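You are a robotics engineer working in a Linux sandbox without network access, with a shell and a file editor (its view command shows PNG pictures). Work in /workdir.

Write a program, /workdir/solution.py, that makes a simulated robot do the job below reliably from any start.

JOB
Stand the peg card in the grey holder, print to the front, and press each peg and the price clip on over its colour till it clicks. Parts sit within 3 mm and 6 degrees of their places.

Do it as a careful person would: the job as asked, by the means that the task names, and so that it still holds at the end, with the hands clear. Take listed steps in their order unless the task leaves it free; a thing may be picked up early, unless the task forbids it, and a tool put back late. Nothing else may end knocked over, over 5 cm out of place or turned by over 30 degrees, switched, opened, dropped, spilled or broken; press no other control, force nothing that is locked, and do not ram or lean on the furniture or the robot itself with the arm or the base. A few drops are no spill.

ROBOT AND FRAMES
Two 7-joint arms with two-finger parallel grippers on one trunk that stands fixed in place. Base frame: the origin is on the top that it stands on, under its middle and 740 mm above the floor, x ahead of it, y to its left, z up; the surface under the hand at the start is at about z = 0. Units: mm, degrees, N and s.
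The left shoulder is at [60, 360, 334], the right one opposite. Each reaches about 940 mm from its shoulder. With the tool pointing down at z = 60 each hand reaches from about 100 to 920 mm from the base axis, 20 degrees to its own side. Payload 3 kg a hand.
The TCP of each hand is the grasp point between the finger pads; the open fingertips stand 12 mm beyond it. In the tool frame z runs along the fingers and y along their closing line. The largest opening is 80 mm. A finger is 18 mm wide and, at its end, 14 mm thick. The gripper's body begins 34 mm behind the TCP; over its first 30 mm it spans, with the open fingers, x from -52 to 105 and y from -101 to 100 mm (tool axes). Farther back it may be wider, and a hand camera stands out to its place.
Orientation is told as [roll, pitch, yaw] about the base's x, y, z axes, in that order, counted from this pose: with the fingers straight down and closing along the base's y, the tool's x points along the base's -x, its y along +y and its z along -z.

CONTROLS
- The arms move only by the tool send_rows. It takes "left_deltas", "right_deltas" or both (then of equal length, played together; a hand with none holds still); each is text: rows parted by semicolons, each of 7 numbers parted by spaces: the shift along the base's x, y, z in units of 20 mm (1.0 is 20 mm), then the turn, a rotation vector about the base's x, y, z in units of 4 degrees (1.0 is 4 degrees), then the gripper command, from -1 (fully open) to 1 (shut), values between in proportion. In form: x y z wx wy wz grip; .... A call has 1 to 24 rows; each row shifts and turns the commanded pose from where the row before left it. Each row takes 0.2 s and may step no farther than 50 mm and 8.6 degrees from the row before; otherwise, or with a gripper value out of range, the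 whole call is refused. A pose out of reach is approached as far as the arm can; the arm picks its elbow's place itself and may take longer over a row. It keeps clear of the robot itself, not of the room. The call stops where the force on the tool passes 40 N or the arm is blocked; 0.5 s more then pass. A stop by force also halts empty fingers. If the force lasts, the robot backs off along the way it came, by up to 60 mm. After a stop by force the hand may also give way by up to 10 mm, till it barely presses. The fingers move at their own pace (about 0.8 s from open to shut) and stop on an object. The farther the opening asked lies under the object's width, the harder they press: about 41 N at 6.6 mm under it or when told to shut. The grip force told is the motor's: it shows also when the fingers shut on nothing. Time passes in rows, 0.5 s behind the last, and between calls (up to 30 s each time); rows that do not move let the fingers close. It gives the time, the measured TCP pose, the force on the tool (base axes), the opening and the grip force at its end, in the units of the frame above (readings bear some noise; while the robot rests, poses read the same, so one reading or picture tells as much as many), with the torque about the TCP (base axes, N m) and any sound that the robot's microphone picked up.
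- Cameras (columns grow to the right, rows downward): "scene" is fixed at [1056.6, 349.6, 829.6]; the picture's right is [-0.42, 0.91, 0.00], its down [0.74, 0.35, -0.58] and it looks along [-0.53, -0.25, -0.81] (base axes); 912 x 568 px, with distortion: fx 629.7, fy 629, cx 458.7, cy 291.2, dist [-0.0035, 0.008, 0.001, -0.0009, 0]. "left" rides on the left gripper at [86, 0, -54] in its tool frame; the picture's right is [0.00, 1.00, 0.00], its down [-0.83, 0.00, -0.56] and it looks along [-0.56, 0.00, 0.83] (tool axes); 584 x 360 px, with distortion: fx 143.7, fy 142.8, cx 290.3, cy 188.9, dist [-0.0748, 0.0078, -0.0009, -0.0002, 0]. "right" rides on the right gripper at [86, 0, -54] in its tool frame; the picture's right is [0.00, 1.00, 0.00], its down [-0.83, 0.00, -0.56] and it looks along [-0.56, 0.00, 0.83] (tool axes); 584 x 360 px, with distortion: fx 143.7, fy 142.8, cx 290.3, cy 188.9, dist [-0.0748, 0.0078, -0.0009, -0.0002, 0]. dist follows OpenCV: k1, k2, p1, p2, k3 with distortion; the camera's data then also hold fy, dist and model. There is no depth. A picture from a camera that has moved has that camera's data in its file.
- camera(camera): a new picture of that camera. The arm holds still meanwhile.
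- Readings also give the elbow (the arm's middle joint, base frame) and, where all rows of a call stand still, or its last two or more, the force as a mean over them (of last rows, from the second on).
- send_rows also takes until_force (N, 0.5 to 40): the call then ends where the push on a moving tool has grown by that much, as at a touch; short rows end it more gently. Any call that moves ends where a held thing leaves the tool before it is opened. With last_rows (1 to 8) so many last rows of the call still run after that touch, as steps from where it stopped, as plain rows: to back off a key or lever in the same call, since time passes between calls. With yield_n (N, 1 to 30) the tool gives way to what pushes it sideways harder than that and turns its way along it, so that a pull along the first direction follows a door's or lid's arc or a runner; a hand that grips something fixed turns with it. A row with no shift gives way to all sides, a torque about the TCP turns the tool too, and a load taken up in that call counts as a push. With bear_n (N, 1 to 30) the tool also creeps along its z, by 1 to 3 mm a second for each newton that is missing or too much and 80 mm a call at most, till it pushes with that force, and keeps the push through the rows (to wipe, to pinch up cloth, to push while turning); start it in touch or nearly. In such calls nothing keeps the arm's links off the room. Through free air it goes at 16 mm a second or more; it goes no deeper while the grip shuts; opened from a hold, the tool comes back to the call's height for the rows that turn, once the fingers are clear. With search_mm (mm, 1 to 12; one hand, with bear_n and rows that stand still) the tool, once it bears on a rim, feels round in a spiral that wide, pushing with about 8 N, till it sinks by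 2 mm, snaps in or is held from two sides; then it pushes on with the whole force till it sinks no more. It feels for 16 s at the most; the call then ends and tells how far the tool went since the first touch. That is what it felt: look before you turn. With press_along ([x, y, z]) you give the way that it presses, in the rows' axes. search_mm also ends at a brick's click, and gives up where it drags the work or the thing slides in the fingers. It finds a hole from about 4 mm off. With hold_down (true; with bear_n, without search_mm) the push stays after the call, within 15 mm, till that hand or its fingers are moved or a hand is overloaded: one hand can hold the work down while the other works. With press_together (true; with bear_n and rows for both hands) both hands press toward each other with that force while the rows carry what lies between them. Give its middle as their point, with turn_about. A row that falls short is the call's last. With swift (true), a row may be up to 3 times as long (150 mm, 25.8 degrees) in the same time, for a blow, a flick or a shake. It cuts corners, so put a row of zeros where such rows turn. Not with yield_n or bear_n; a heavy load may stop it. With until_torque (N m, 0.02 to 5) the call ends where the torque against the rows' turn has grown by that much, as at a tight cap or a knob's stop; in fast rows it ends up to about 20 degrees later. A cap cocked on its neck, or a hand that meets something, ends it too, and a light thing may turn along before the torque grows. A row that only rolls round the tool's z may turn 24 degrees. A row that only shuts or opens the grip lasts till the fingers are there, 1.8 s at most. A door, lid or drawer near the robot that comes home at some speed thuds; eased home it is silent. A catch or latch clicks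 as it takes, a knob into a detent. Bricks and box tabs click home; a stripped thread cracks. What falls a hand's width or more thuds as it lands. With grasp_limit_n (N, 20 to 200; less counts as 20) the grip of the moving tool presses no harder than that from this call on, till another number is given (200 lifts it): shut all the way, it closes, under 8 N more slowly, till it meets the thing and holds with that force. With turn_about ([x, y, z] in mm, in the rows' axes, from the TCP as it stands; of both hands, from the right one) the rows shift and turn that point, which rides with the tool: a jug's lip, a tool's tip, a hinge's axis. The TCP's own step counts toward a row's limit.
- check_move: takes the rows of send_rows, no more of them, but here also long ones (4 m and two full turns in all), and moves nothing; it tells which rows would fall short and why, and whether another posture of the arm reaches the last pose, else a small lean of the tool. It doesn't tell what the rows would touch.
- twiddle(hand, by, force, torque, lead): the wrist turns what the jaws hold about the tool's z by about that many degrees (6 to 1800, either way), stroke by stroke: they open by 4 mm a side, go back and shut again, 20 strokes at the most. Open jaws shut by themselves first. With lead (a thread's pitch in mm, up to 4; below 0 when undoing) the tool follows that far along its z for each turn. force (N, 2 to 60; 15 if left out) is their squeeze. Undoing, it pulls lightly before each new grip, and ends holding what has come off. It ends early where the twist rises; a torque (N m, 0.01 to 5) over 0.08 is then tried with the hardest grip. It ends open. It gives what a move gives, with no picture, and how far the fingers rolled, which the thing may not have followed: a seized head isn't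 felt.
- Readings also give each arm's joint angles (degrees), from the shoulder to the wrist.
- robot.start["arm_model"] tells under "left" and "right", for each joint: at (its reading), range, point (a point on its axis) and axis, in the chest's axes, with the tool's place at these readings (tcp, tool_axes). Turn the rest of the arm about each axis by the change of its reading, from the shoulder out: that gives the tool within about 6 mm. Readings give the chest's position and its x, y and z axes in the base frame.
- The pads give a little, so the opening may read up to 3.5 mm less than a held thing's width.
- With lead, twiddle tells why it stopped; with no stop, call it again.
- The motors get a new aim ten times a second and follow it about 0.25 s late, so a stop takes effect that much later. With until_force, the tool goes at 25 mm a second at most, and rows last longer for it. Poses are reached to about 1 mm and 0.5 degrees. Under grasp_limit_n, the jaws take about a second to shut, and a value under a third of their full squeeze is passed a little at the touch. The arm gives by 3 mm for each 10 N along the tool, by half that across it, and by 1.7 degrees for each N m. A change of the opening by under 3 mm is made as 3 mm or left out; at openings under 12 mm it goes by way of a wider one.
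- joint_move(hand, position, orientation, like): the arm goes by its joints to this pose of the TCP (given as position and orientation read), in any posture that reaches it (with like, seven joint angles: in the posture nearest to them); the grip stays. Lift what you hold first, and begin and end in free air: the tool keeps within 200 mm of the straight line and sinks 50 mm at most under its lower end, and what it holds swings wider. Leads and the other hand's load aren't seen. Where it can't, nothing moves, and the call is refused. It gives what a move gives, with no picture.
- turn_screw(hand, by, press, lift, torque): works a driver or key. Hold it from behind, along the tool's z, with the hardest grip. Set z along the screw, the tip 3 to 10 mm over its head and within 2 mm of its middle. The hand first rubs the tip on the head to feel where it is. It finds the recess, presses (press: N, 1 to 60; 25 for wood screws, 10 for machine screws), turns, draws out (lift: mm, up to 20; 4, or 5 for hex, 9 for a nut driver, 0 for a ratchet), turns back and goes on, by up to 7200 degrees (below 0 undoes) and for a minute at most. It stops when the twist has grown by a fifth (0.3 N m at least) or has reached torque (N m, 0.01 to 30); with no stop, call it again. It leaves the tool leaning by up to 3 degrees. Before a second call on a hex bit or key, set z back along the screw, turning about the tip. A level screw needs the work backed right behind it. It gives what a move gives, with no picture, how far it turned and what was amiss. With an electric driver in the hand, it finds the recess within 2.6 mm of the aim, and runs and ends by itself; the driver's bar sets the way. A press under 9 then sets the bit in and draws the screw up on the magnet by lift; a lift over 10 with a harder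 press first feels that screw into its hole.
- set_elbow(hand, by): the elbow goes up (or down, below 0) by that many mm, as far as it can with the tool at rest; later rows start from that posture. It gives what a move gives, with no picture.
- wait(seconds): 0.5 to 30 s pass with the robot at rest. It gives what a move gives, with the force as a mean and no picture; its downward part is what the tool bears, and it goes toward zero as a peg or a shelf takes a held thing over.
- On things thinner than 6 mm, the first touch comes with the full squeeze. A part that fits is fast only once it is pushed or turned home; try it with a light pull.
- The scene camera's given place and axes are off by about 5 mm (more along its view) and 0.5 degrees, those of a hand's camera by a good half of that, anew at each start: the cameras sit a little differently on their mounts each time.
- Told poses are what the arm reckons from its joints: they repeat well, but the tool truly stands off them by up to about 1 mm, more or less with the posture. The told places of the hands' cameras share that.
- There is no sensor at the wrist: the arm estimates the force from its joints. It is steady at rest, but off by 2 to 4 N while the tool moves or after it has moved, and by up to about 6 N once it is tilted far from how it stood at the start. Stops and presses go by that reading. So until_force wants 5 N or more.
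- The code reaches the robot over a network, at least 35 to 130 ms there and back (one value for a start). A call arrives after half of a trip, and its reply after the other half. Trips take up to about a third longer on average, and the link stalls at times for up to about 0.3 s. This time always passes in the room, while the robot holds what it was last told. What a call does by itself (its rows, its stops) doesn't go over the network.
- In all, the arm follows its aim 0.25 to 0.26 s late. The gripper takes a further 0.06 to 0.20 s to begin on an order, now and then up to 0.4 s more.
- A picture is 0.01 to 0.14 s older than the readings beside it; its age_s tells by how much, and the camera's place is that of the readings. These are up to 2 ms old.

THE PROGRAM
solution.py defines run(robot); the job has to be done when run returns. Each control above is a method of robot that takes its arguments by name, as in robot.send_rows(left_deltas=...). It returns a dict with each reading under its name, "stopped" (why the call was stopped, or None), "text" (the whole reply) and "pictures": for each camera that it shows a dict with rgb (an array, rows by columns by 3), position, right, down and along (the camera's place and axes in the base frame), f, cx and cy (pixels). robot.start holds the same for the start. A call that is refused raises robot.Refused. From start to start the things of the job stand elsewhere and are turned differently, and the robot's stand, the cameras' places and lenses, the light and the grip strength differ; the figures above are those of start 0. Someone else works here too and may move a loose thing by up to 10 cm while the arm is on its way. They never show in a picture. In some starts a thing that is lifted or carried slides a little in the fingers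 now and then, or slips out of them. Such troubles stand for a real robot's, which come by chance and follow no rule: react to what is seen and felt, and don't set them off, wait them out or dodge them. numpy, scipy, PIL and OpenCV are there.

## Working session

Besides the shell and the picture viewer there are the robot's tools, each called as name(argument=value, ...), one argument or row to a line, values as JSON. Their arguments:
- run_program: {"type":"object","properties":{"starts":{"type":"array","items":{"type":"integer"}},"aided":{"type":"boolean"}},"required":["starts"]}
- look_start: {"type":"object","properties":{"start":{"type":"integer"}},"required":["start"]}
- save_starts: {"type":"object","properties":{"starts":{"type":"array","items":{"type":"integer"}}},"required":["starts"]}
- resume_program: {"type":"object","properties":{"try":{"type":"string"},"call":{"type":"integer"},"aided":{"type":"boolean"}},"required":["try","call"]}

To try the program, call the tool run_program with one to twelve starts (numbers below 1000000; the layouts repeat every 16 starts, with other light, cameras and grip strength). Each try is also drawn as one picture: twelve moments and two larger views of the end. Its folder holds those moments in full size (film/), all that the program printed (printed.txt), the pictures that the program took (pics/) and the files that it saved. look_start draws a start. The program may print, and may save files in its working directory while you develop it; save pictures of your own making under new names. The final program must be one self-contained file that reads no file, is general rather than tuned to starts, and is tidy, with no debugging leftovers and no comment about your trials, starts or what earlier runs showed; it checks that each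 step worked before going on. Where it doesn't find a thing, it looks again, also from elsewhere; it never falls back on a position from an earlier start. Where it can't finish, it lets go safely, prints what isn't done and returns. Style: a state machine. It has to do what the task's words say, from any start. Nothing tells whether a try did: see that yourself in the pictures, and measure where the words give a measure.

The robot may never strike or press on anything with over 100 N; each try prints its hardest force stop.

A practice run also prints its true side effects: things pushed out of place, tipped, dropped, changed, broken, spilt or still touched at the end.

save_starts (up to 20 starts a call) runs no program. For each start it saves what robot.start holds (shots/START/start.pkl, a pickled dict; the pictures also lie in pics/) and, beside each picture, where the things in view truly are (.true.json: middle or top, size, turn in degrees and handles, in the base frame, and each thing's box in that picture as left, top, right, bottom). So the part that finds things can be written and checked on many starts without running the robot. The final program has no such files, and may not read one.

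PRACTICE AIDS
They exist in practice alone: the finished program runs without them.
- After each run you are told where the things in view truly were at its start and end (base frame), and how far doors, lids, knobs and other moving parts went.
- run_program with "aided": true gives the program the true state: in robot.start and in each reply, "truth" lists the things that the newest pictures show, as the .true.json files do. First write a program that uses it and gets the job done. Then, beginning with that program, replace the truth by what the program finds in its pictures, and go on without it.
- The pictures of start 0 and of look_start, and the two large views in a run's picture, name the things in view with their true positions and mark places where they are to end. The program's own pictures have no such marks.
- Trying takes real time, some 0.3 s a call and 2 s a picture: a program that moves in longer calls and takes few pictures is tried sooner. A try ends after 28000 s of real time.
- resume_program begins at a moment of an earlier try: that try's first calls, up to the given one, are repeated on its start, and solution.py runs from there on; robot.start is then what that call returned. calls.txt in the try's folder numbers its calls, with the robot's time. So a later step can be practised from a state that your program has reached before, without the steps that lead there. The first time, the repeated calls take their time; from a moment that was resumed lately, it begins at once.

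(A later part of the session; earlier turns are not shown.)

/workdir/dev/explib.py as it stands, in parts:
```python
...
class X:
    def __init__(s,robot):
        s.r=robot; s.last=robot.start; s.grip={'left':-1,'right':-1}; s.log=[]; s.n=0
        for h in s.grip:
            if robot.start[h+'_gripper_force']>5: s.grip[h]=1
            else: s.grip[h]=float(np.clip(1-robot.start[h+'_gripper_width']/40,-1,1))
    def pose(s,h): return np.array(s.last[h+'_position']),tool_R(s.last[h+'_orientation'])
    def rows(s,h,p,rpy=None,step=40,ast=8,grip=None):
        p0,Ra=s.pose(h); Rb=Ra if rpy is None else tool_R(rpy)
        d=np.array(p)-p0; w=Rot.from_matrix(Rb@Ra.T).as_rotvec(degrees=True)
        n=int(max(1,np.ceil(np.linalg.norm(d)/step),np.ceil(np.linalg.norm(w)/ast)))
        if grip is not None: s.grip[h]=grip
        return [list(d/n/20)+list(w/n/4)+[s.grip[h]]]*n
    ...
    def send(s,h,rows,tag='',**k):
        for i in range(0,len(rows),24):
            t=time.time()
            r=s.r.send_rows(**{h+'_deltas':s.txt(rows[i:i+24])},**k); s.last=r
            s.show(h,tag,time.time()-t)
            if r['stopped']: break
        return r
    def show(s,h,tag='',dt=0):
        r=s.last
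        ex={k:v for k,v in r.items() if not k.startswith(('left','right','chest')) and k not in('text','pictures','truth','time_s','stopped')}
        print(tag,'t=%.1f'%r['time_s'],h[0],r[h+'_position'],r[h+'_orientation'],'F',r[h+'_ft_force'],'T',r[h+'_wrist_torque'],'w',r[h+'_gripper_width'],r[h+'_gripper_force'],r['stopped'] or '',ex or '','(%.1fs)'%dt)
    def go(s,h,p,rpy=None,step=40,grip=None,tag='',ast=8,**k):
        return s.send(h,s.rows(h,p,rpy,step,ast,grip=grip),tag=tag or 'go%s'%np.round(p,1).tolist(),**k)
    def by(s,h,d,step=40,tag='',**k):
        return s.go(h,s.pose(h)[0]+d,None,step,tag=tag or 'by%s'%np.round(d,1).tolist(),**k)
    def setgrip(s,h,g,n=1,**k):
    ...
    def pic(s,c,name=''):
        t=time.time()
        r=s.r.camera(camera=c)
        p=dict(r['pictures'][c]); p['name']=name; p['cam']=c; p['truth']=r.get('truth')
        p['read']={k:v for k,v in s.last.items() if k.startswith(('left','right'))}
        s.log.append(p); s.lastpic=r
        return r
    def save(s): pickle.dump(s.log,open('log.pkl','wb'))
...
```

```bash
cd /workdir; ls runs/002_start3 runs/002_start3/pics; head -c 7000 runs/002_start3/printed.txt; head -20 runs/002_start3/calls.txt | cut -c1-200
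```

```text
runs/002_start3:
calls.txt
film
film.png
log.pkl
pics
printed.txt
solution.py

runs/002_start3/pics:
000_left.json
000_left.png
000_right.json
000_right.png
000_scene.json
000_scene.png
002_right.json
002_right.png
006_scene.json
006_scene.png
008_right.json
008_right.png
010_right.json
010_right.png
012_right.json
012_right.png
020_right.json
020_right.png
021_scene.json
021_scene.png
025_right.json
025_right.png
028_scene.json
028_scene.png
030_right.json
030_right.png
032_right.json
032_right.png
035_right.json
035_right.png
037_right.json
037_right.png
040_right.json
040_right.png
042_right.json
042_right.png
/workdir/runs/002_start3 ['Refused', 'start']
[{'name': 'peg card', 'centre': [466.0, -2.0, 65.0], 'size': [300.0, 3.0, 110.0], 'yaw': 10.0, 'tilt': 0, 'foot_top_z': [10.0, 120.0]}, {'name': 'red peg', 'centre': [481.0, -215.0, 46.0], 'size': [12.0, 17.0, 68.0], 'yaw': -9.0, 'tilt': 0, 'foot_top_z': [12.0, 80.0]}, {'name': 'yellow peg', 'centre': [303.0, -187.0, 46.0], 'size': [12.0, 17.0, 68.0], 'yaw': -9.0, 'tilt': 0, 'foot_top_z': [12.0, 80.0]}, {'name': 'green peg', 'centre': [774.0, -192.0, 46.0], 'size': [12.0, 17.0, 68.0], 'yaw': 5.0, 'tilt': 0, 'foot_top_z': [12.0, 80.0]}, {'name': 'blue peg', 'centre': [702.0, -199.0, 46.0], 'siz
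go[480, -215, 200] t=1.8 r [479.7, -215.1, 199.5] [-0.1, 0.0, -9.0] F [1.2, 0.5, 0.2] T [0.18, -0.01, -0.12] w 80.0 0.0   (1.1s)
time_s: 1.8
left_position: [551.0, 25.9, 286.9]
left_orientation: [0.0, 0.0, 0.0]
left_ft_force: [0.3, 0.0, 0.2]
left_wrist_torque: [-0.02, 0.01, 0.03]
left_gripper_width: 80.0
left_gripper_force: 0.0
left_joint angles: [29.9, 10.3, 4.6, 112.2, -1.0, 57.5, 34.9]
left_elbow: [176.0, 286.1, 630.1]
right_position: [479.7, -215.1, 199.5]
right_orientation: [-0.1, 0.0, -9.0]
right_ft_force: [1.2, 0.5, 0.2]
right_wrist_torque: [0.18, -0.01, -0.12]
right_gripper_width: 80.0
right_gripper_force: 0.0
right_joint angles: [4.8, -5.5, 14.5, 146.9, 2.1, 38.5, 26.5]
right_elbow: [106.9, -335.0, 655.9]
right joints allow a turn about the tool's z of: [90.0, -230.0]
chest position: [0.0, 0.0, 333.9]
chest axes: [[1.0, 0.0001, 0.0], [-0.0001, 1.0, 0.0], [0.0, 0.0, 1.0]]
dict_keys(['stopped', 'text', 'time_s', 'left_position', 'left_orientation', 'left_ft_force', 'left_wrist_torque', 'left_gripper_width', 'left_gripper_force', 'left_joint angles', 'left_elbow', 'right_position', 'right_orientation', 'right_ft_force', 'right_wrist_torque', 'right_gripper_width', 'right_gripper_force', 'right_joint angles', 'right_elbow', "right joints allow a turn about the tool's z of", 'chest position', 'chest axes', 'truth', 'pictures']) []
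taken
dict_keys(['stopped', 'text', 'taken', 'truth', 'pictures'])
{'stopped': None, 'text': 'right hand would fall short: row 1, 2, 3, 4 (row 1: joint 4 at its end (1 is at the shoulder); short by 100.0 mm and 0.0 degrees; no clear posture reaches the last pose from here)', 'right hand would fall short': 'row 1, 2, 3, 4 (row 1: joint 4 at its end (1 is at the shoulder); short by 100.0 mm and 0.0 degrees; no clear posture reaches the last pose from here)', 'pictures': {}}
{'stopped': None, 'text': 'every row is in reach', 'every row is in reach': '', 'pictures': {}}
go[400, 330, 450] t=5.0 l [399.7, 329.8, 449.2] [-0.1, -0.1, 0.0] F [-1.1, -1.0, -0.3] T [0.25, -0.24, 0.06] w 80.0 0.0   (1.6s)
go[481, -215, 110] t=6.4 r [481.5, -214.9, 110.8] [-0.1, 0.0, -9.0] F [0.5, -0.6, 0.8] T [0.14, -0.04, -0.05] w 39.9 0.1   (0.8s)
go[481, -215, 68] t=8.2 r [480.8, -215.2, 66.7] [-0.1, 0.0, -9.0] F [0.4, 0.0, 1.2] T [0.18, -0.11, 0.01] w 39.9 0.0   (1.0s)
grip1.00 t=9.6 r [480.7, -215.2, 66.8] [0.0, 0.0, -9.0] F [0.4, -0.1, 1.3] T [0.17, -0.11, 0.01] w 16.8 27.1   (1.1s)
by[0, 0, 5] t=10.8 r [480.7, -215.3, 72.3] [-0.1, 0.0, -9.0] F [1.2, 0.9, -3.1] T [-0.02, 0.18, -0.18] w 16.8 27.3   (1.1s)
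by[0, 0, 5] t=11.8 r [480.7, -215.2, 77.5] [0.0, 0.0, -9.0] F [1.3, 1.1, -3.0] T [-0.03, 0.16, -0.24] w 16.8 27.5   (1.2s)
by[0, 0, 5] t=12.8 r [480.7, -214.9, 82.4] [0.0, 0.0, -9.0] F [1.6, 0.9, -2.3] T [0.08, 0.21, -0.2] w 16.8 27.1   (0.9s)
by[0, 0, 5] t=13.9 r [480.5, -214.7, 87.3] [0.0, 0.0, -9.0] F [-0.7, 0.0, -3.3] T [0.16, -0.14, -0.23] w 16.8 26.9   (0.9s)
by[0, 0, 60] t=15.9 r [480.3, -215.3, 147.1] [0.0, 0.0, -9.0] F [0.6, 0.9, -1.4] T [0.2, -0.1, -0.32] w 16.8 27.4   (1.8s)
by[0, 0, -50] t=18.0 r [480.2, -214.8, 97.4] [0.0, 0.0, -9.0] F [1.0, 0.4, 0.8] T [0.13, -0.22, -0.1] w 16.8 26.7   (1.7s)
by[0, 0, -34] t=22.1 r [480.2, -215.0, 66.8] [0.0, 0.0, -9.0] F [0.9, 1.0, 0.7] T [-0.04, 0.01, -0.18] w 16.8 26.9 stopped in row 17 (right hand): the force on the tool changed by as much as was asked; the commanded pose now lies on the row's line, as far along as the tool got {'stopped in row 17 (right hand)': "the force on the tool changed by as much as was asked; the commanded pose now lies on the row's line, as far along as the tool got"} (3.6s)
grip0.00 t=23.3 r [480.2, -215.1, 66.8] [0.0, 0.0, -9.0] F [0.9, 0.9, 0.6] T [-0.02, 0.0, -0.18] w 39.9 0.1   (1.1s)
by[0, 0, 120] t=24.7 r [480.1, -215.4, 187.5] [0.0, 0.0, -9.0] F [0.3, 0.2, -2.8] T [0.04, -0.02, -0.08] w 39.9 0.2   (1.0s)
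go[480, -150, 200] t=28.1 r [480.6, -150.2, 199.8] [0.0, 0.3, 90.1] F [-0.7, -1.0, -1.8] T [0.31, -0.15, -0.28] w 79.8 0.1   (2.0s)
go[480, -80, 160] t=29.5 r [480.0, -79.7, 159.4] [0.0, -0.1, 89.8] F [0.3, -2.3, 0.6] T [0.4, -0.12, -0.19] w 79.8 0.1   (1.0s)
go[620, -80, 160] t=31.1 r [620.3, -79.9, 160.1] [0.4, -0.1, 90.4] F [0.0, 0.3, -0.9] T [0.11, -0.05, -0.17] w 79.8 0.1   (0.9s)
go[340, -100, 160] t=33.6 r [340.1, -100.7, 160.3] [-0.2, -0.2, 89.8] F [2.9, 0.2, -2.1] T [0.03, 0.28, -0.34] w 79.8 0.2   (1.5s)
go[340, -110, 160] t=36.8 r [340.4, -109.7, 160.4] [0.2, 0.0, -0.1] F [-0.5, 1.3, -0.6] T [0.01, 0.12, -0.09] w 79.8 0.0   (1.9s)
go[600, -100, 160] t=39.2 r [600.0, -100.1, 159.1] [-0.2, 0.0, 0.2] F [0.5, 0.0, 1.2] T [0.1, 0.02, -0.12] w 79.8 0.1   (1.4s)
1 1.8 s send_rows
2 1.9 s camera
3 2.1 s check_move
4 2.2 s check_move
5 5.0 s send_rows
6 5.1 s camera
7 6.4 s send_rows
8 6.6 s camera
9 8.2 s send_rows
10 8.3 s camera
11 9.6 s send_rows
12 9.7 s camera
13 10.8 s send_rows
14 11.8 s send_rows
15 12.8 s send_rows
16 13.9 s send_rows
17 15.9 s send_rows
18 16.1 s camera
19 16.2 s camera
20 18.0 s send_rows
```

View /workdir/runs/002_start3/film.png

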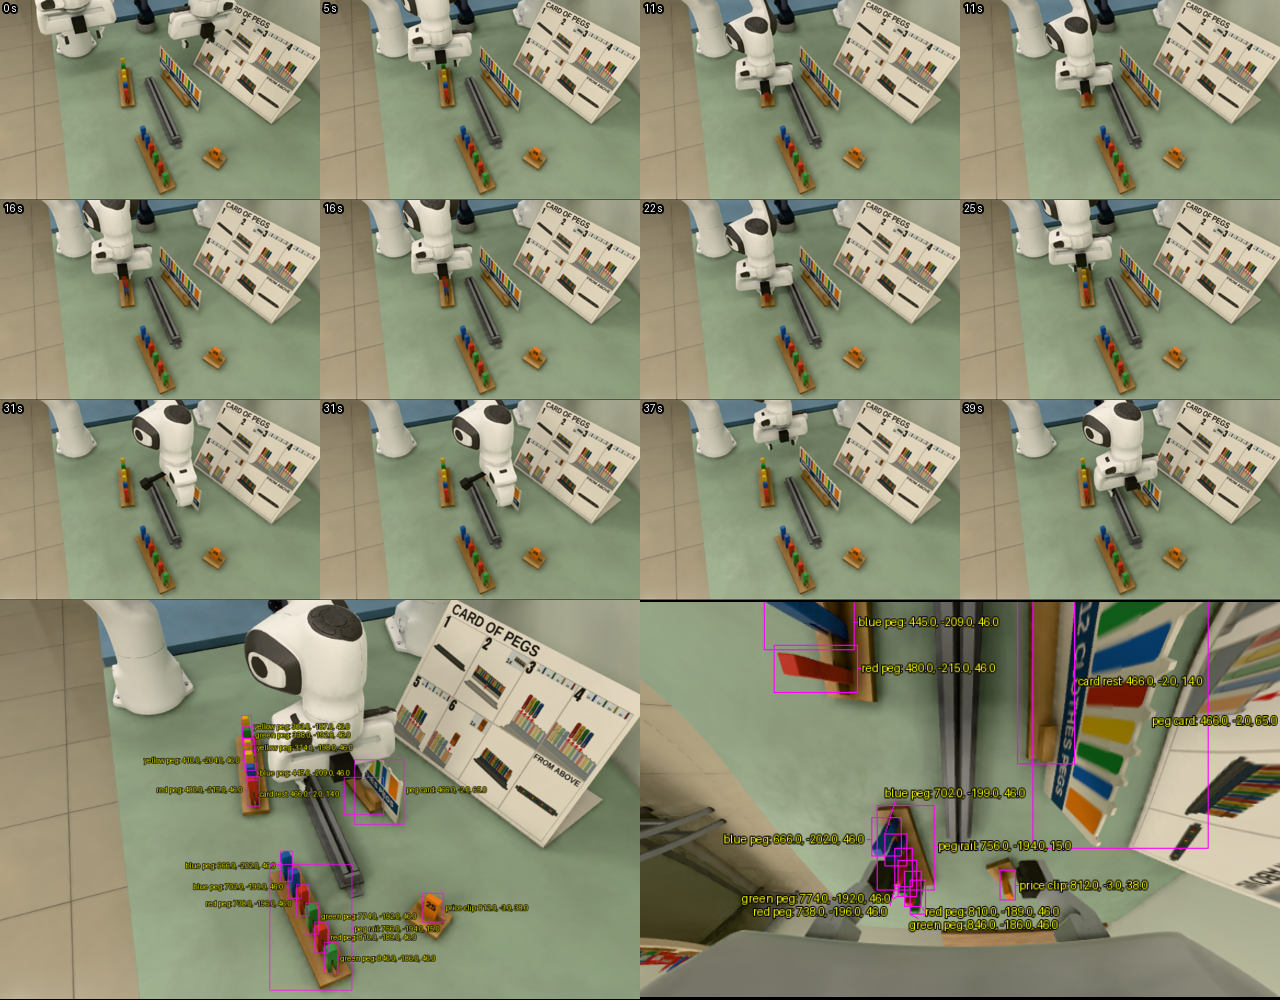

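```bash
cd /workdir; cat > dev/tile.py <<'E'
import cv2, sys, numpy as np, os
# tile.py out cols scale files...
out,cols,k=sys.argv[1],int(sys.argv[2]),float(sys.argv[3])
ims=[]
for f in sys.argv[4:]:
    im=cv2.resize(cv2.imread(f),None,fx=k,fy=k,interpolation=cv2.INTER_CUBIC if k>1 else cv2.INTER_AREA)
    cv2.putText(im,os.path.basename(f),(5,im.shape[0]-6),0,.5,(0,0,255),1); ims.append(im)
H=max(i.shape[0] for i in ims); W=max(i.shape[1] for i in ims)
ims=[cv2.copyMakeBorder(i,0,H-i.shape[0],0,W-i.shape[1],0) for i in ims]
while len(ims)%cols: ims.append(np.zeros_like(ims[0]))
cv2.imwrite(out,np.vstack([np.hstack(ims[i:i+cols]) for i in range(0,len(ims),cols)]))
E
P=runs/002_start3/pics; python3 dev/tile.py dev/c1.png 2 1.5 $P/008_right.png $P/010_right.png $P/020_right.png $P/032_right.png $P/035_right.png $P/040_right.png
```

```text
(no output)
```

View /workdir/dev/c1.png

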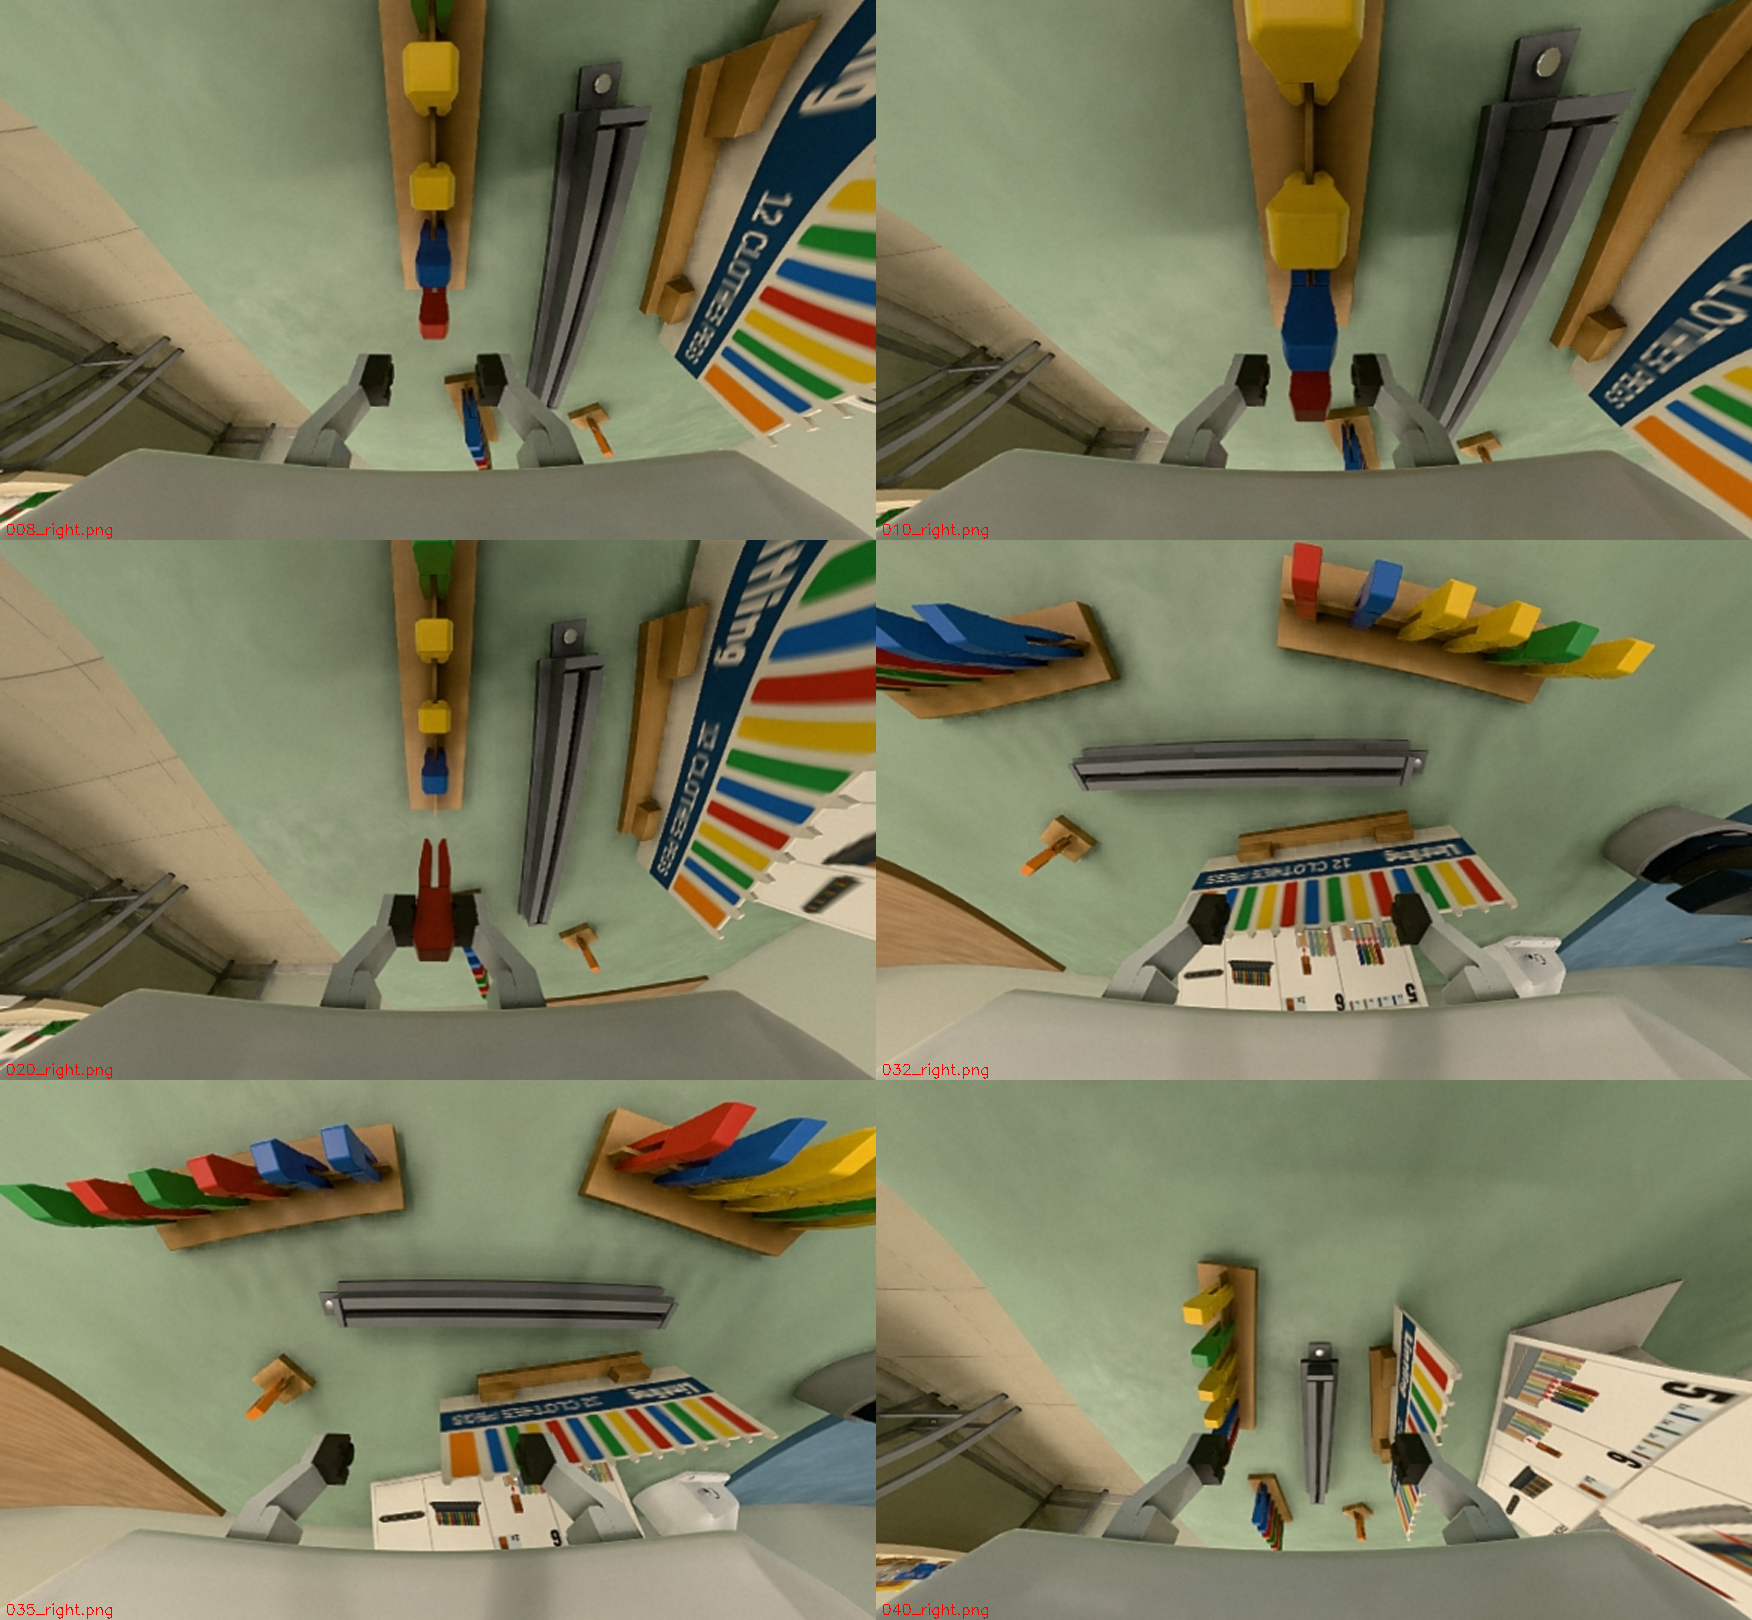

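```bash
cd /workdir; cat > dev/vl.py <<'E'
import numpy as np, cv2, pickle
from scipy.spatial.transform import Rotation as Rot
def proj(p,X):
    R=np.array([p['right'],p['down'],p['along']]); c=(X-p['position'])@R.T
    z=np.maximum(c[...,2],1e-3); x=c[...,0]/z; y=c[...,1]/z; r2=np.minimum(x*x+y*y,30)
    k1,k2,p1,p2,k3=p['dist']; g=1+r2*(k1+r2*(k2+r2*k3))
    return np.stack([p['f']*(x*g+2*p1*x*y+p2*(r2+2*x*x))+p['cx'],p['fy']*(y*g+p1*(r2+2*y*y)+2*p2*x*y)+p['cy']],-1)
def ortho(p,o,u,v,ur,vr,res):
    a=np.arange(ur[0],ur[1],res); b=np.arange(vr[1],vr[0],-res)
    X=np.array(o,float)+a[None,:,None]*np.array(u)+b[:,None,None]*np.array(v)
    m=proj(p,X).astype(np.float32)
    return cv2.remap(np.ascontiguousarray(p['rgb'][...,::-1]),m[...,0],m[...,1],cv2.INTER_CUBIC)
def ticks(im,ur,vr,res,st=10,lab=50):
    for a in range(int(np.ceil(ur[0]/st))*st,int(ur[1]),st):
        x=int(round((a-ur[0])/res)); cv2.line(im,(x,0),(x,8 if a%lab else 14),(0,0,255),1)
        if a%lab==0: cv2.putText(im,str(a),(x-8,26),0,.4,(0,0,255),1)
    for b in range(int(np.ceil(vr[0]/st))*st,int(vr[1]),st):
        y=int(round((vr[1]-b)/res)); cv2.line(im,(0,y),(8 if b%lab else 14,y),(0,0,255),1)
        if b%lab==0: cv2.putText(im,str(b),(16,y+4),0,.4,(0,0,255),1)
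    return im
E
cat > dev/t.py <<'E'
from vl import *
L=pickle.load(open('../runs/002_start3/log.pkl','rb'))
print([(i,p['cam']) for i,p in enumerate(L)])
ims=[ticks(ortho(L[i],[0,0,3],[1,0,0],[0,1,0],(280,720),(-150,-50),.33),(280,720),(-150,-50),.33) for i in (9,10,12,13)]
a=np.radians(10)
ims+=[ticks(ortho(L[i],[466+1.5*np.sin(a),-2-1.5*np.cos(a),0],[np.cos(a),np.sin(a),0],[0,0,1],(-220,220),(0,130),.33),(-220,220),(0,130),.33) for i in (10,)]
cv2.imwrite('c1.png',np.vstack(ims))
E
cd dev; python3 t.py
```

```text
[(0, 'right'), (1, 'scene'), (2, 'right'), (3, 'right'), (4, 'right'), (5, 'right'), (6, 'scene'), (7, 'right'), (8, 'scene'), (9, 'right'), (10, 'right'), (11, 'right'), (12, 'right'), (13, 'right'), (14, 'right')]
```

View /workdir/dev/c1.png

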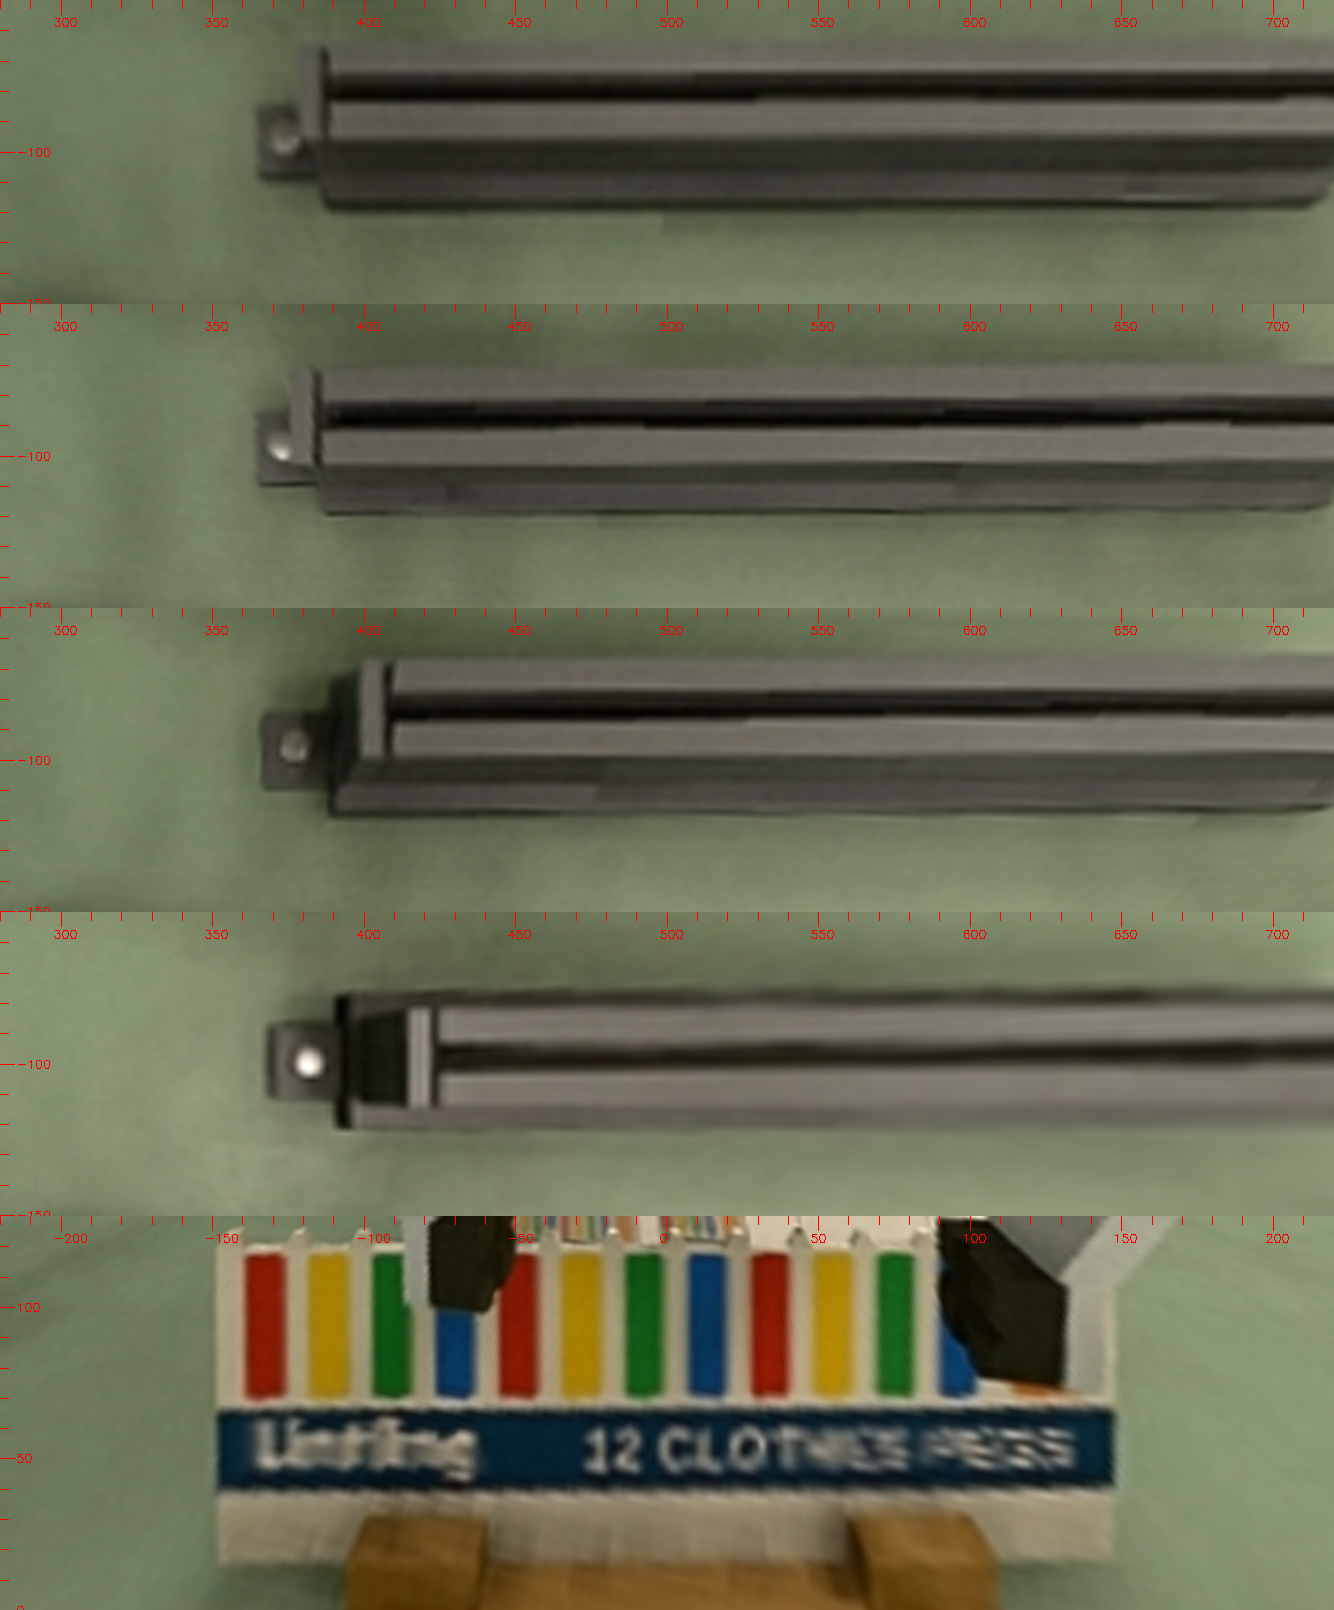

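```bash
cd /workdir; python3 - <<'E'
s=open('dev/explib.py').read()
s=s.replace("s.log=[]; s.n=0","s.log=[]; s.n=0; s.quiet=False\n        s.cmd={h:s.pose(h) for h in s.grip}")
s=s.replace("p0,Ra=s.pose(h);","p0,Ra=s.cmd[h];")
s=s.replace("""            s.show(h,tag,time.time()-t)
""","""            if not s.quiet or r['stopped']: s.show(h,tag,time.time()-t)
            p,R=s.cmd[h]
            for q in rows[i:i+24]:
                p=p+np.array(q[:3])*20; R=Rot.from_rotvec(np.array(q[3:6])*4,degrees=True).as_matrix()@R
            s.cmd[h]=(p,R)
            if r['stopped'] or 'bear_n' in k or 'yield_n' in k: s.cmd[h]=s.pose(h)
""")
s=s.replace("s.pose(h)[0]+d","s.cmd[h][0]+d")
s=s.replace("('left','right','chest'))","('left_','right_','chest','stopped','left joints','right joints'))")
s=s.replace("r['stopped'] or ''","(r['stopped'] or '')[:150]")
open('dev/explib.py','w').write(s)
E
cat > dev/e2.py <<'E'
def run(robot):
    x=X(robot); h='right'; x.quiet=True
    x.go('left',[400,330,450])
    x.pic('scene')
    def v(p,rpy):
        x.go(h,p,rpy,step=48); x.r.wait(seconds=0.5); x.last=x.r.wait(seconds=0.5); x.pic(h); x.show(h,str(p))
    for p,a in [([480,-100,300],0),([480,-100,300],90),([550,-100,300],180),([550,-100,160],180),([420,-100,160],180),([640,-100,130],180),([760,-190,110],180),([780,-10,110],180),([780,0,110],120),
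        ([700,-10,150],90),([550,-10,150],90),([400,-10,150],90),([400,-80,150],100),([480,-80,150],100),([560,-60,150],100),([580,-30,145],100),([580,55,145],100),([580,55,110],100),([360,15,110],100),([360,15,150],100),([360,-50,150],100),([400,-130,120],90),
        ([480,-100,120],0),([400,-100,120],0),([700,-100,120],0),([800,-100,120],0),([690,-200,105],5),([810,-190,120],5),([810,0,100],32),([700,-200,150],-70),([500,-200,150],-70)]:
        v(p,[0,0,a])
    x.save()
E
cat dev/explib.py dev/e2.py > solution.py
```

```text
(no output)
```

run_program(
  starts=[3],
  aided=true,
)

```text
start 3: the program ran to its end; ended at 132 s after 126 calls; force stops 0; side effects: none; picture: runs/003_start3/film.png
truly, at the start (base frame, mm): peg card middle [466.0, -2.0, 65.0], turned 10.0 degrees; red peg middle [481.0, -215.0, 46.0], turned -9.0 degrees; yellow peg middle [303.0, -187.0, 46.0], turned -9.0 degrees; green peg middle [774.0, -192.0, 46.0], turned 5.0 degrees; blue peg middle [702.0, -199.0, 46.0], turned 5.0 degrees; red peg middle [810.0, -189.0, 46.0], turned 5.0 degrees; yellow peg middle [410.0, -204.0, 46.0], turned -9.0 degrees; green peg middle [338.0, -192.0, 46.0], turned -9.0 degrees; blue peg middle [666.0, -202.0, 46.0], turned 5.0 degrees; red peg middle [738.0, -196.0, 46.0], turned 5.0 degrees; yellow peg middle [374.0, -198.0, 46.0], turned -9.0 degrees; green peg middle [846.0, -186.0, 46.0], turned 5.0 degrees; blue peg middle [445.0, -209.0, 46.0], turned -9.0 degrees; price clip middle [812.0, -3.0, 38.0], turned 32.0 degrees; card rest middle [466.0, -2.0, 14.0], turned 10.0 degrees; leaflet middle [517.0, 276.0, 133.0], turned 20.0 degrees
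truly, at the end (base frame, mm): peg card middle [466.0, -2.0, 65.0], turned 10.0 degrees; red peg middle [481.0, -215.0, 46.0], turned -9.0 degrees; yellow peg middle [303.0, -187.0, 46.0], turned -9.0 degrees; green peg middle [774.0, -192.0, 46.0], turned 5.0 degrees; blue peg middle [702.0, -199.0, 46.0], turned 5.0 degrees; red peg middle [810.0, -189.0, 46.0], turned 5.0 degrees; yellow peg middle [410.0, -204.0, 46.0], turned -9.0 degrees; green peg middle [338.0, -192.0, 46.0], turned -9.0 degrees; blue peg middle [666.0, -202.0, 46.0], turned 5.0 degrees; red peg middle [738.0, -196.0, 46.0], turned 5.0 degrees; yellow peg middle [374.0, -198.0, 46.0], turned -9.0 degrees; green peg middle [846.0, -186.0, 46.0], turned 5.0 degrees; blue peg middle [445.0, -209.0, 46.0], turned -9.0 degrees; price clip middle [812.0, -3.0, 38.0], turned 32.0 degrees; peg rail middle [392.0, -201.0, 15.0], turned -9.0 degrees; card rest middle [466.0, -2.0, 14.0], turned 10.0 degrees
9.7] [0.1, -0.2, 90.1] F [2.0, 0.8, -0.2] T [0.07, 0.13, -0.03] w 80.0 0.0   (0.0s)
[400, -80, 150] t=59.1 r [399.2, -80.4, 150.4] [0.0, -0.2, 99.9] F [0.4, 1.8, 0.3] T [-0.02, 0.1, -0.36] w 80.0 0.1   (0.0s)
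[480, -80, 150] t=62.6 r [479.5, -80.3, 149.3] [0.0, -0.2, 99.9] F [-0.6, -0.3, -1.5] T [0.15, -0.18, -0.2] w 80.0 0.1   (0.0s)
[560, -60, 150] t=66.1 r [559.7, -60.8, 150.0] [0.0, -0.2, 99.9] F [-0.2, -0.6, 0.3] T [0.09, 0.0, -0.18] w 80.0 0.1   (0.0s)
[580, -30, 145] t=69.4 r [579.2, -30.8, 145.2] [0.0, -0.2, 99.9] F [0.0, -0.1, 0.5] T [0.13, 0.01, -0.2] w 80.0 0.1   (0.0s)
[580, 55, 145] t=72.9 r [579.5, 54.6, 144.9] [0.0, -0.2, 99.9] F [0.0, -0.9, -2.2] T [0.3, -0.09, -0.2] w 80.0 0.1   (0.0s)
[580, 55, 110] t=76.2 r [579.7, 54.3, 110.1] [0.0, -0.2, 99.9] F [1.0, 0.9, -2.1] T [0.0, 0.15, -0.3] w 80.0 0.1   (0.0s)
[360, 15, 110] t=81.0 r [360.3, 15.2, 110.4] [0.0, -0.2, 99.9] F [0.3, -0.3, 0.5] T [0.06, 0.0, -0.19] w 80.0 0.1   (0.0s)
[360, 15, 150] t=84.2 r [360.2, 15.0, 149.9] [0.0, -0.2, 99.9] F [0.4, 0.0, -2.6] T [-0.06, -0.09, -0.08] w 80.0 0.0   (0.0s)
[360, -50, 150] t=87.8 r [359.8, -49.9, 149.9] [0.0, -0.2, 99.9] F [0.4, 3.0, -0.3] T [-0.25, -0.09, -0.1] w 80.0 0.1   (0.0s)
[400, -130, 120] t=91.2 r [400.1, -130.1, 119.7] [0.0, -0.2, 89.9] F [-0.4, 2.5, -0.3] T [-0.29, -0.07, -0.15] w 80.0 0.0   (0.0s)
[480, -100, 120] t=96.7 r [480.7, -100.4, 119.8] [-0.1, 0.3, 0.2] F [0.1, 0.3, -0.7] T [0.02, -0.12, -0.16] w 80.0 0.0   (0.0s)
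[400, -100, 120] t=100.2 r [400.6, -100.2, 119.6] [-0.1, 0.2, 0.1] F [2.2, 1.0, -1.3] T [0.14, 0.19, -0.13] w 80.0 0.0   (0.0s)
[700, -100, 120] t=104.8 r [700.0, -100.0, 120.1] [-0.1, 0.2, 0.1] F [-0.9, 0.1, 0.1] T [0.17, -0.24, -0.29] w 80.0 0.0   (0.0s)
[800, -100, 120] t=109.2 r [800.2, -99.9, 120.3] [-0.1, 0.2, 0.2] F [-0.1, -1.0, -1.3] T [0.16, -0.18, -0.21] w 80.0 0.0   (0.0s)
[690, -200, 105] t=113.3 r [690.2, -199.8, 105.7] [-0.1, -0.2, 4.9] F [1.2, 0.0, -0.7] T [0.04, -0.03, -0.31] w 80.0 0.0   (0.0s)
[810, -190, 120] t=117.1 r [810.2, -190.1, 120.6] [-0.1, -0.2, 4.9] F [0.3, 0.2, -0.5] T [-0.1, -0.02, -0.13] w 80.0 0.0   (0.0s)
[810, 0, 100] t=121.3 r [808.9, -59.3, 108.5] [0.2, -0.1, 23.6] F [2.2, -0.9, -1.1] T [0.23, 0.13, -0.19] w 80.0 0.1   (0.0s)
[700, -200, 150] t=127.7 r [698.6, -259.9, 155.4] [0.2, 0.1, -78.5] F [0.7, 2.1, 0.6] T [-0.11, 0.05, -0.27] w 80.0 0.1   (0.0s)
[500, -200, 150] t=131.9 r [498.3, -260.1, 155.0] [-0.1, 0.0, -78.5] F [2.9, 0.9, 0.4] T [0.14, 0.24, -0.28] w 80.0 0.2   (0.0s)
```

```bash
cd /workdir; head -12 runs/003_start3/printed.txt | cut -c1-120; cat > dev/t.py <<'E'
from vl import *
L=pickle.load(open('../runs/003_start3/log.pkl','rb'))
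ims=[]
for i in (1,2,3,5,7,9,18,19,22,23,26,28):
    im=L[i]['rgb'][...,::-1].copy(); cv2.putText(im,str(i),(5,350),0,.7,(0,0,255),2); ims.append(im)
cv2.imwrite('c1.png',np.vstack([np.hstack(ims[i:i+3]) for i in range(0,12,3)]))
for p in L: print(p['read']['right_position'],p['read']['right_orientation'][2],p['read']['right_joint angles'])
E
cd dev; python3 t.py
```

```text
[480, -100, 300] t=7.7 r [479.8, -101.1, 300.0] [0.0, 0.0, 0.0] F [0.2, -0.8, -1.8] T [0.21, -0.11, -0.36] w 80.0 0.2   
[480, -100, 300] t=13.9 r [480.1, -99.9, 299.7] [0.2, 0.0, 90.0] F [0.6, 1.1, -1.7] T [-0.03, 0.09, -0.08] w 80.0 0.0   
[550, -100, 300] t=19.4 r [549.4, -99.9, 300.0] [0.1, 0.0, 179.9] F [-0.8, 0.3, -0.3] T [0.09, -0.22, -0.19] w 80.0 0.1 
[550, -100, 160] t=23.0 r [549.2, -100.0, 160.3] [0.1, 0.0, 179.9] F [-0.1, -0.6, 0.4] T [0.2, -0.16, -0.02] w 80.0 0.1 
[420, -100, 160] t=26.9 r [419.8, -100.1, 160.0] [0.1, 0.0, 179.9] F [1.3, 0.2, -0.1] T [0.17, -0.06, -0.04] w 80.0 0.1 
[640, -100, 130] t=30.9 r [638.9, -100.1, 130.2] [0.1, 0.0, 179.9] F [-1.0, 0.7, 0.4] T [-0.01, -0.25, -0.3] w 80.0 0.0 
[760, -190, 110] t=34.9 r [759.2, -190.2, 109.6] [0.1, 0.0, 179.9] F [-0.5, 1.4, -1.4] T [-0.23, -0.09, -0.2] w 80.0 0.0
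[780, -10, 110] t=38.8 r [779.4, -9.8, 109.9] [0.1, 0.0, 179.9] F [-0.5, -0.9, -0.6] T [0.26, 0.02, -0.22] w 80.0 0.0   
[780, 0, 110] t=43.5 r [779.8, -0.4, 109.8] [0.0, -0.2, 119.8] F [1.3, 0.7, -0.9] T [-0.04, 0.09, -0.35] w 80.0 0.0   (0
[700, -10, 150] t=47.5 r [699.3, -10.7, 149.7] [0.1, -0.2, 90.1] F [1.2, 0.1, -1.1] T [0.12, -0.04, -0.28] w 80.0 0.0   
[550, -10, 150] t=51.5 r [549.6, -10.3, 149.4] [0.1, -0.2, 90.1] F [2.3, -0.8, -0.9] T [0.24, 0.18, -0.15] w 80.0 0.0   
[400, -10, 150] t=55.6 r [399.7, -10.5, 149.7] [0.1, -0.2, 90.1] F [2.0, 0.8, -0.2] T [0.07, 0.13, -0.03] w 80.0 0.0   (
[498.0, -317.2, 344.6] 0.0 [0.6, -19.2, 4.6, 137.2, 1.7, 61.9, 4.2]
[479.8, -101.1, 300.0] 0.0 [10.4, -7.7, 20.8, 131.8, 3.3, 55.4, 29.2]
[480.1, -99.9, 299.7] 90.0 [16.3, -7.1, 15.2, 131.6, 2.3, 55.5, -60.0]
[549.4, -99.9, 300.0] 179.9 [16.1, 3.0, 12.0, 119.8, -0.8, 57.3, -151.3]
[549.2, -100.0, 160.3] 179.9 [16.4, 15.6, 11.6, 126.3, -5.1, 38.6, -148.3]
[419.8, -100.1, 160.0] 179.9 [19.2, 0.2, 16.6, 148.0, -0.2, 31.9, -143.9]
[638.9, -100.1, 130.2] 179.9 [15.3, 30.2, 9.5, 108.1, -7.1, 42.3, -151.1]
[759.2, -190.2, 109.6] 179.9 [7.3, 45.7, 8.0, 84.1, -7.5, 50.8, -162.2]
[779.4, -9.8, 109.9] 179.9 [21.9, 68.4, 9.5, 42.5, -9.5, 69.6, -151.1]
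[779.8, -0.4, 109.8] 119.8 [25.5, 71.4, 2.8, 36.6, -2.6, 72.0, -92.7]
[699.3, -10.7, 149.7] 90.1 [31.8, 43.7, -4.2, 80.9, 3.7, 55.6, -63.5]
[549.6, -10.3, 149.4] 90.1 [37.8, 23.1, -2.3, 116.0, 1.7, 41.0, -55.8]
[399.7, -10.5, 149.7] 90.1 [43.9, 7.6, 1.9, 140.0, -0.1, 32.4, -44.3]
[399.2, -80.4, 150.4] 99.9 [39.3, 1.0, 0.2, 149.0, 0.3, 29.9, -60.7]
[479.5, -80.3, 149.3] 99.9 [35.5, 9.9, -1.8, 136.7, 0.9, 33.4, -66.9]
[559.7, -60.8, 150.0] 99.9 [36.8, 20.4, -5.9, 120.4, 3.5, 39.3, -71.5]
[579.2, -30.8, 145.2] 99.9 [37.3, 25.5, -5.1, 113.0, 3.6, 41.6, -69.9]
[579.5, 54.6, 144.9] 99.9 [41.2, 32.8, -3.0, 100.5, 2.4, 46.7, -62.9]
[579.7, 54.3, 110.1] 99.9 [40.8, 36.2, -2.5, 100.6, 2.4, 43.2, -62.9]
[360.3, 15.2, 110.4] 99.9 [51.8, 12.4, -0.4, 141.4, 0.5, 26.2, -49.0]
[360.2, 15.0, 149.9] 99.9 [51.4, 6.6, -0.1, 141.4, 0.3, 31.9, -48.9]
[359.8, -49.9, 149.9] 99.9 [48.0, -0.1, -2.0, 150.6, 0.3, 29.4, -54.2]
[400.1, -130.1, 119.7] 89.9 [41.4, 2.1, -7.3, 154.6, 1.1, 23.1, -56.7]
[480.7, -100.4, 119.8] 0.2 [50.1, 13.4, -17.6, 138.3, 8.3, 29.4, 25.6]
[400.6, -100.2, 119.6] 0.1 [54.5, 4.7, -16.6, 151.1, 3.4, 24.7, 34.8]
[700.0, -100.0, 120.1] 0.1 [35.6, 40.7, -15.9, 92.7, 13.8, 48.7, 14.0]
[800.2, -99.9, 120.3] 0.2 [27.1, 61.1, -14.2, 55.1, 13.6, 65.3, 14.1]
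[690.2, -199.8, 105.7] 4.9 [29.9, 35.9, -16.8, 104.0, 14.5, 42.0, 0.4]
[810.2, -190.1, 120.6] 4.9 [22.1, 56.2, -14.9, 64.5, 14.0, 60.8, 1.9]
[808.9, -59.3, 108.5] 23.6 [24.9, 74.9, -9.7, 30.8, 9.9, 74.7, -3.9]
[698.6, -259.9, 155.4] -78.5 [38.4, 33.7, -32.8, 104.5, 23.8, 48.6, 72.5]
[498.3, -260.1, 155.0] -78.5 [54.2, 2.3, -41.0, 147.0, 2.8, 31.4, 89.3]
```

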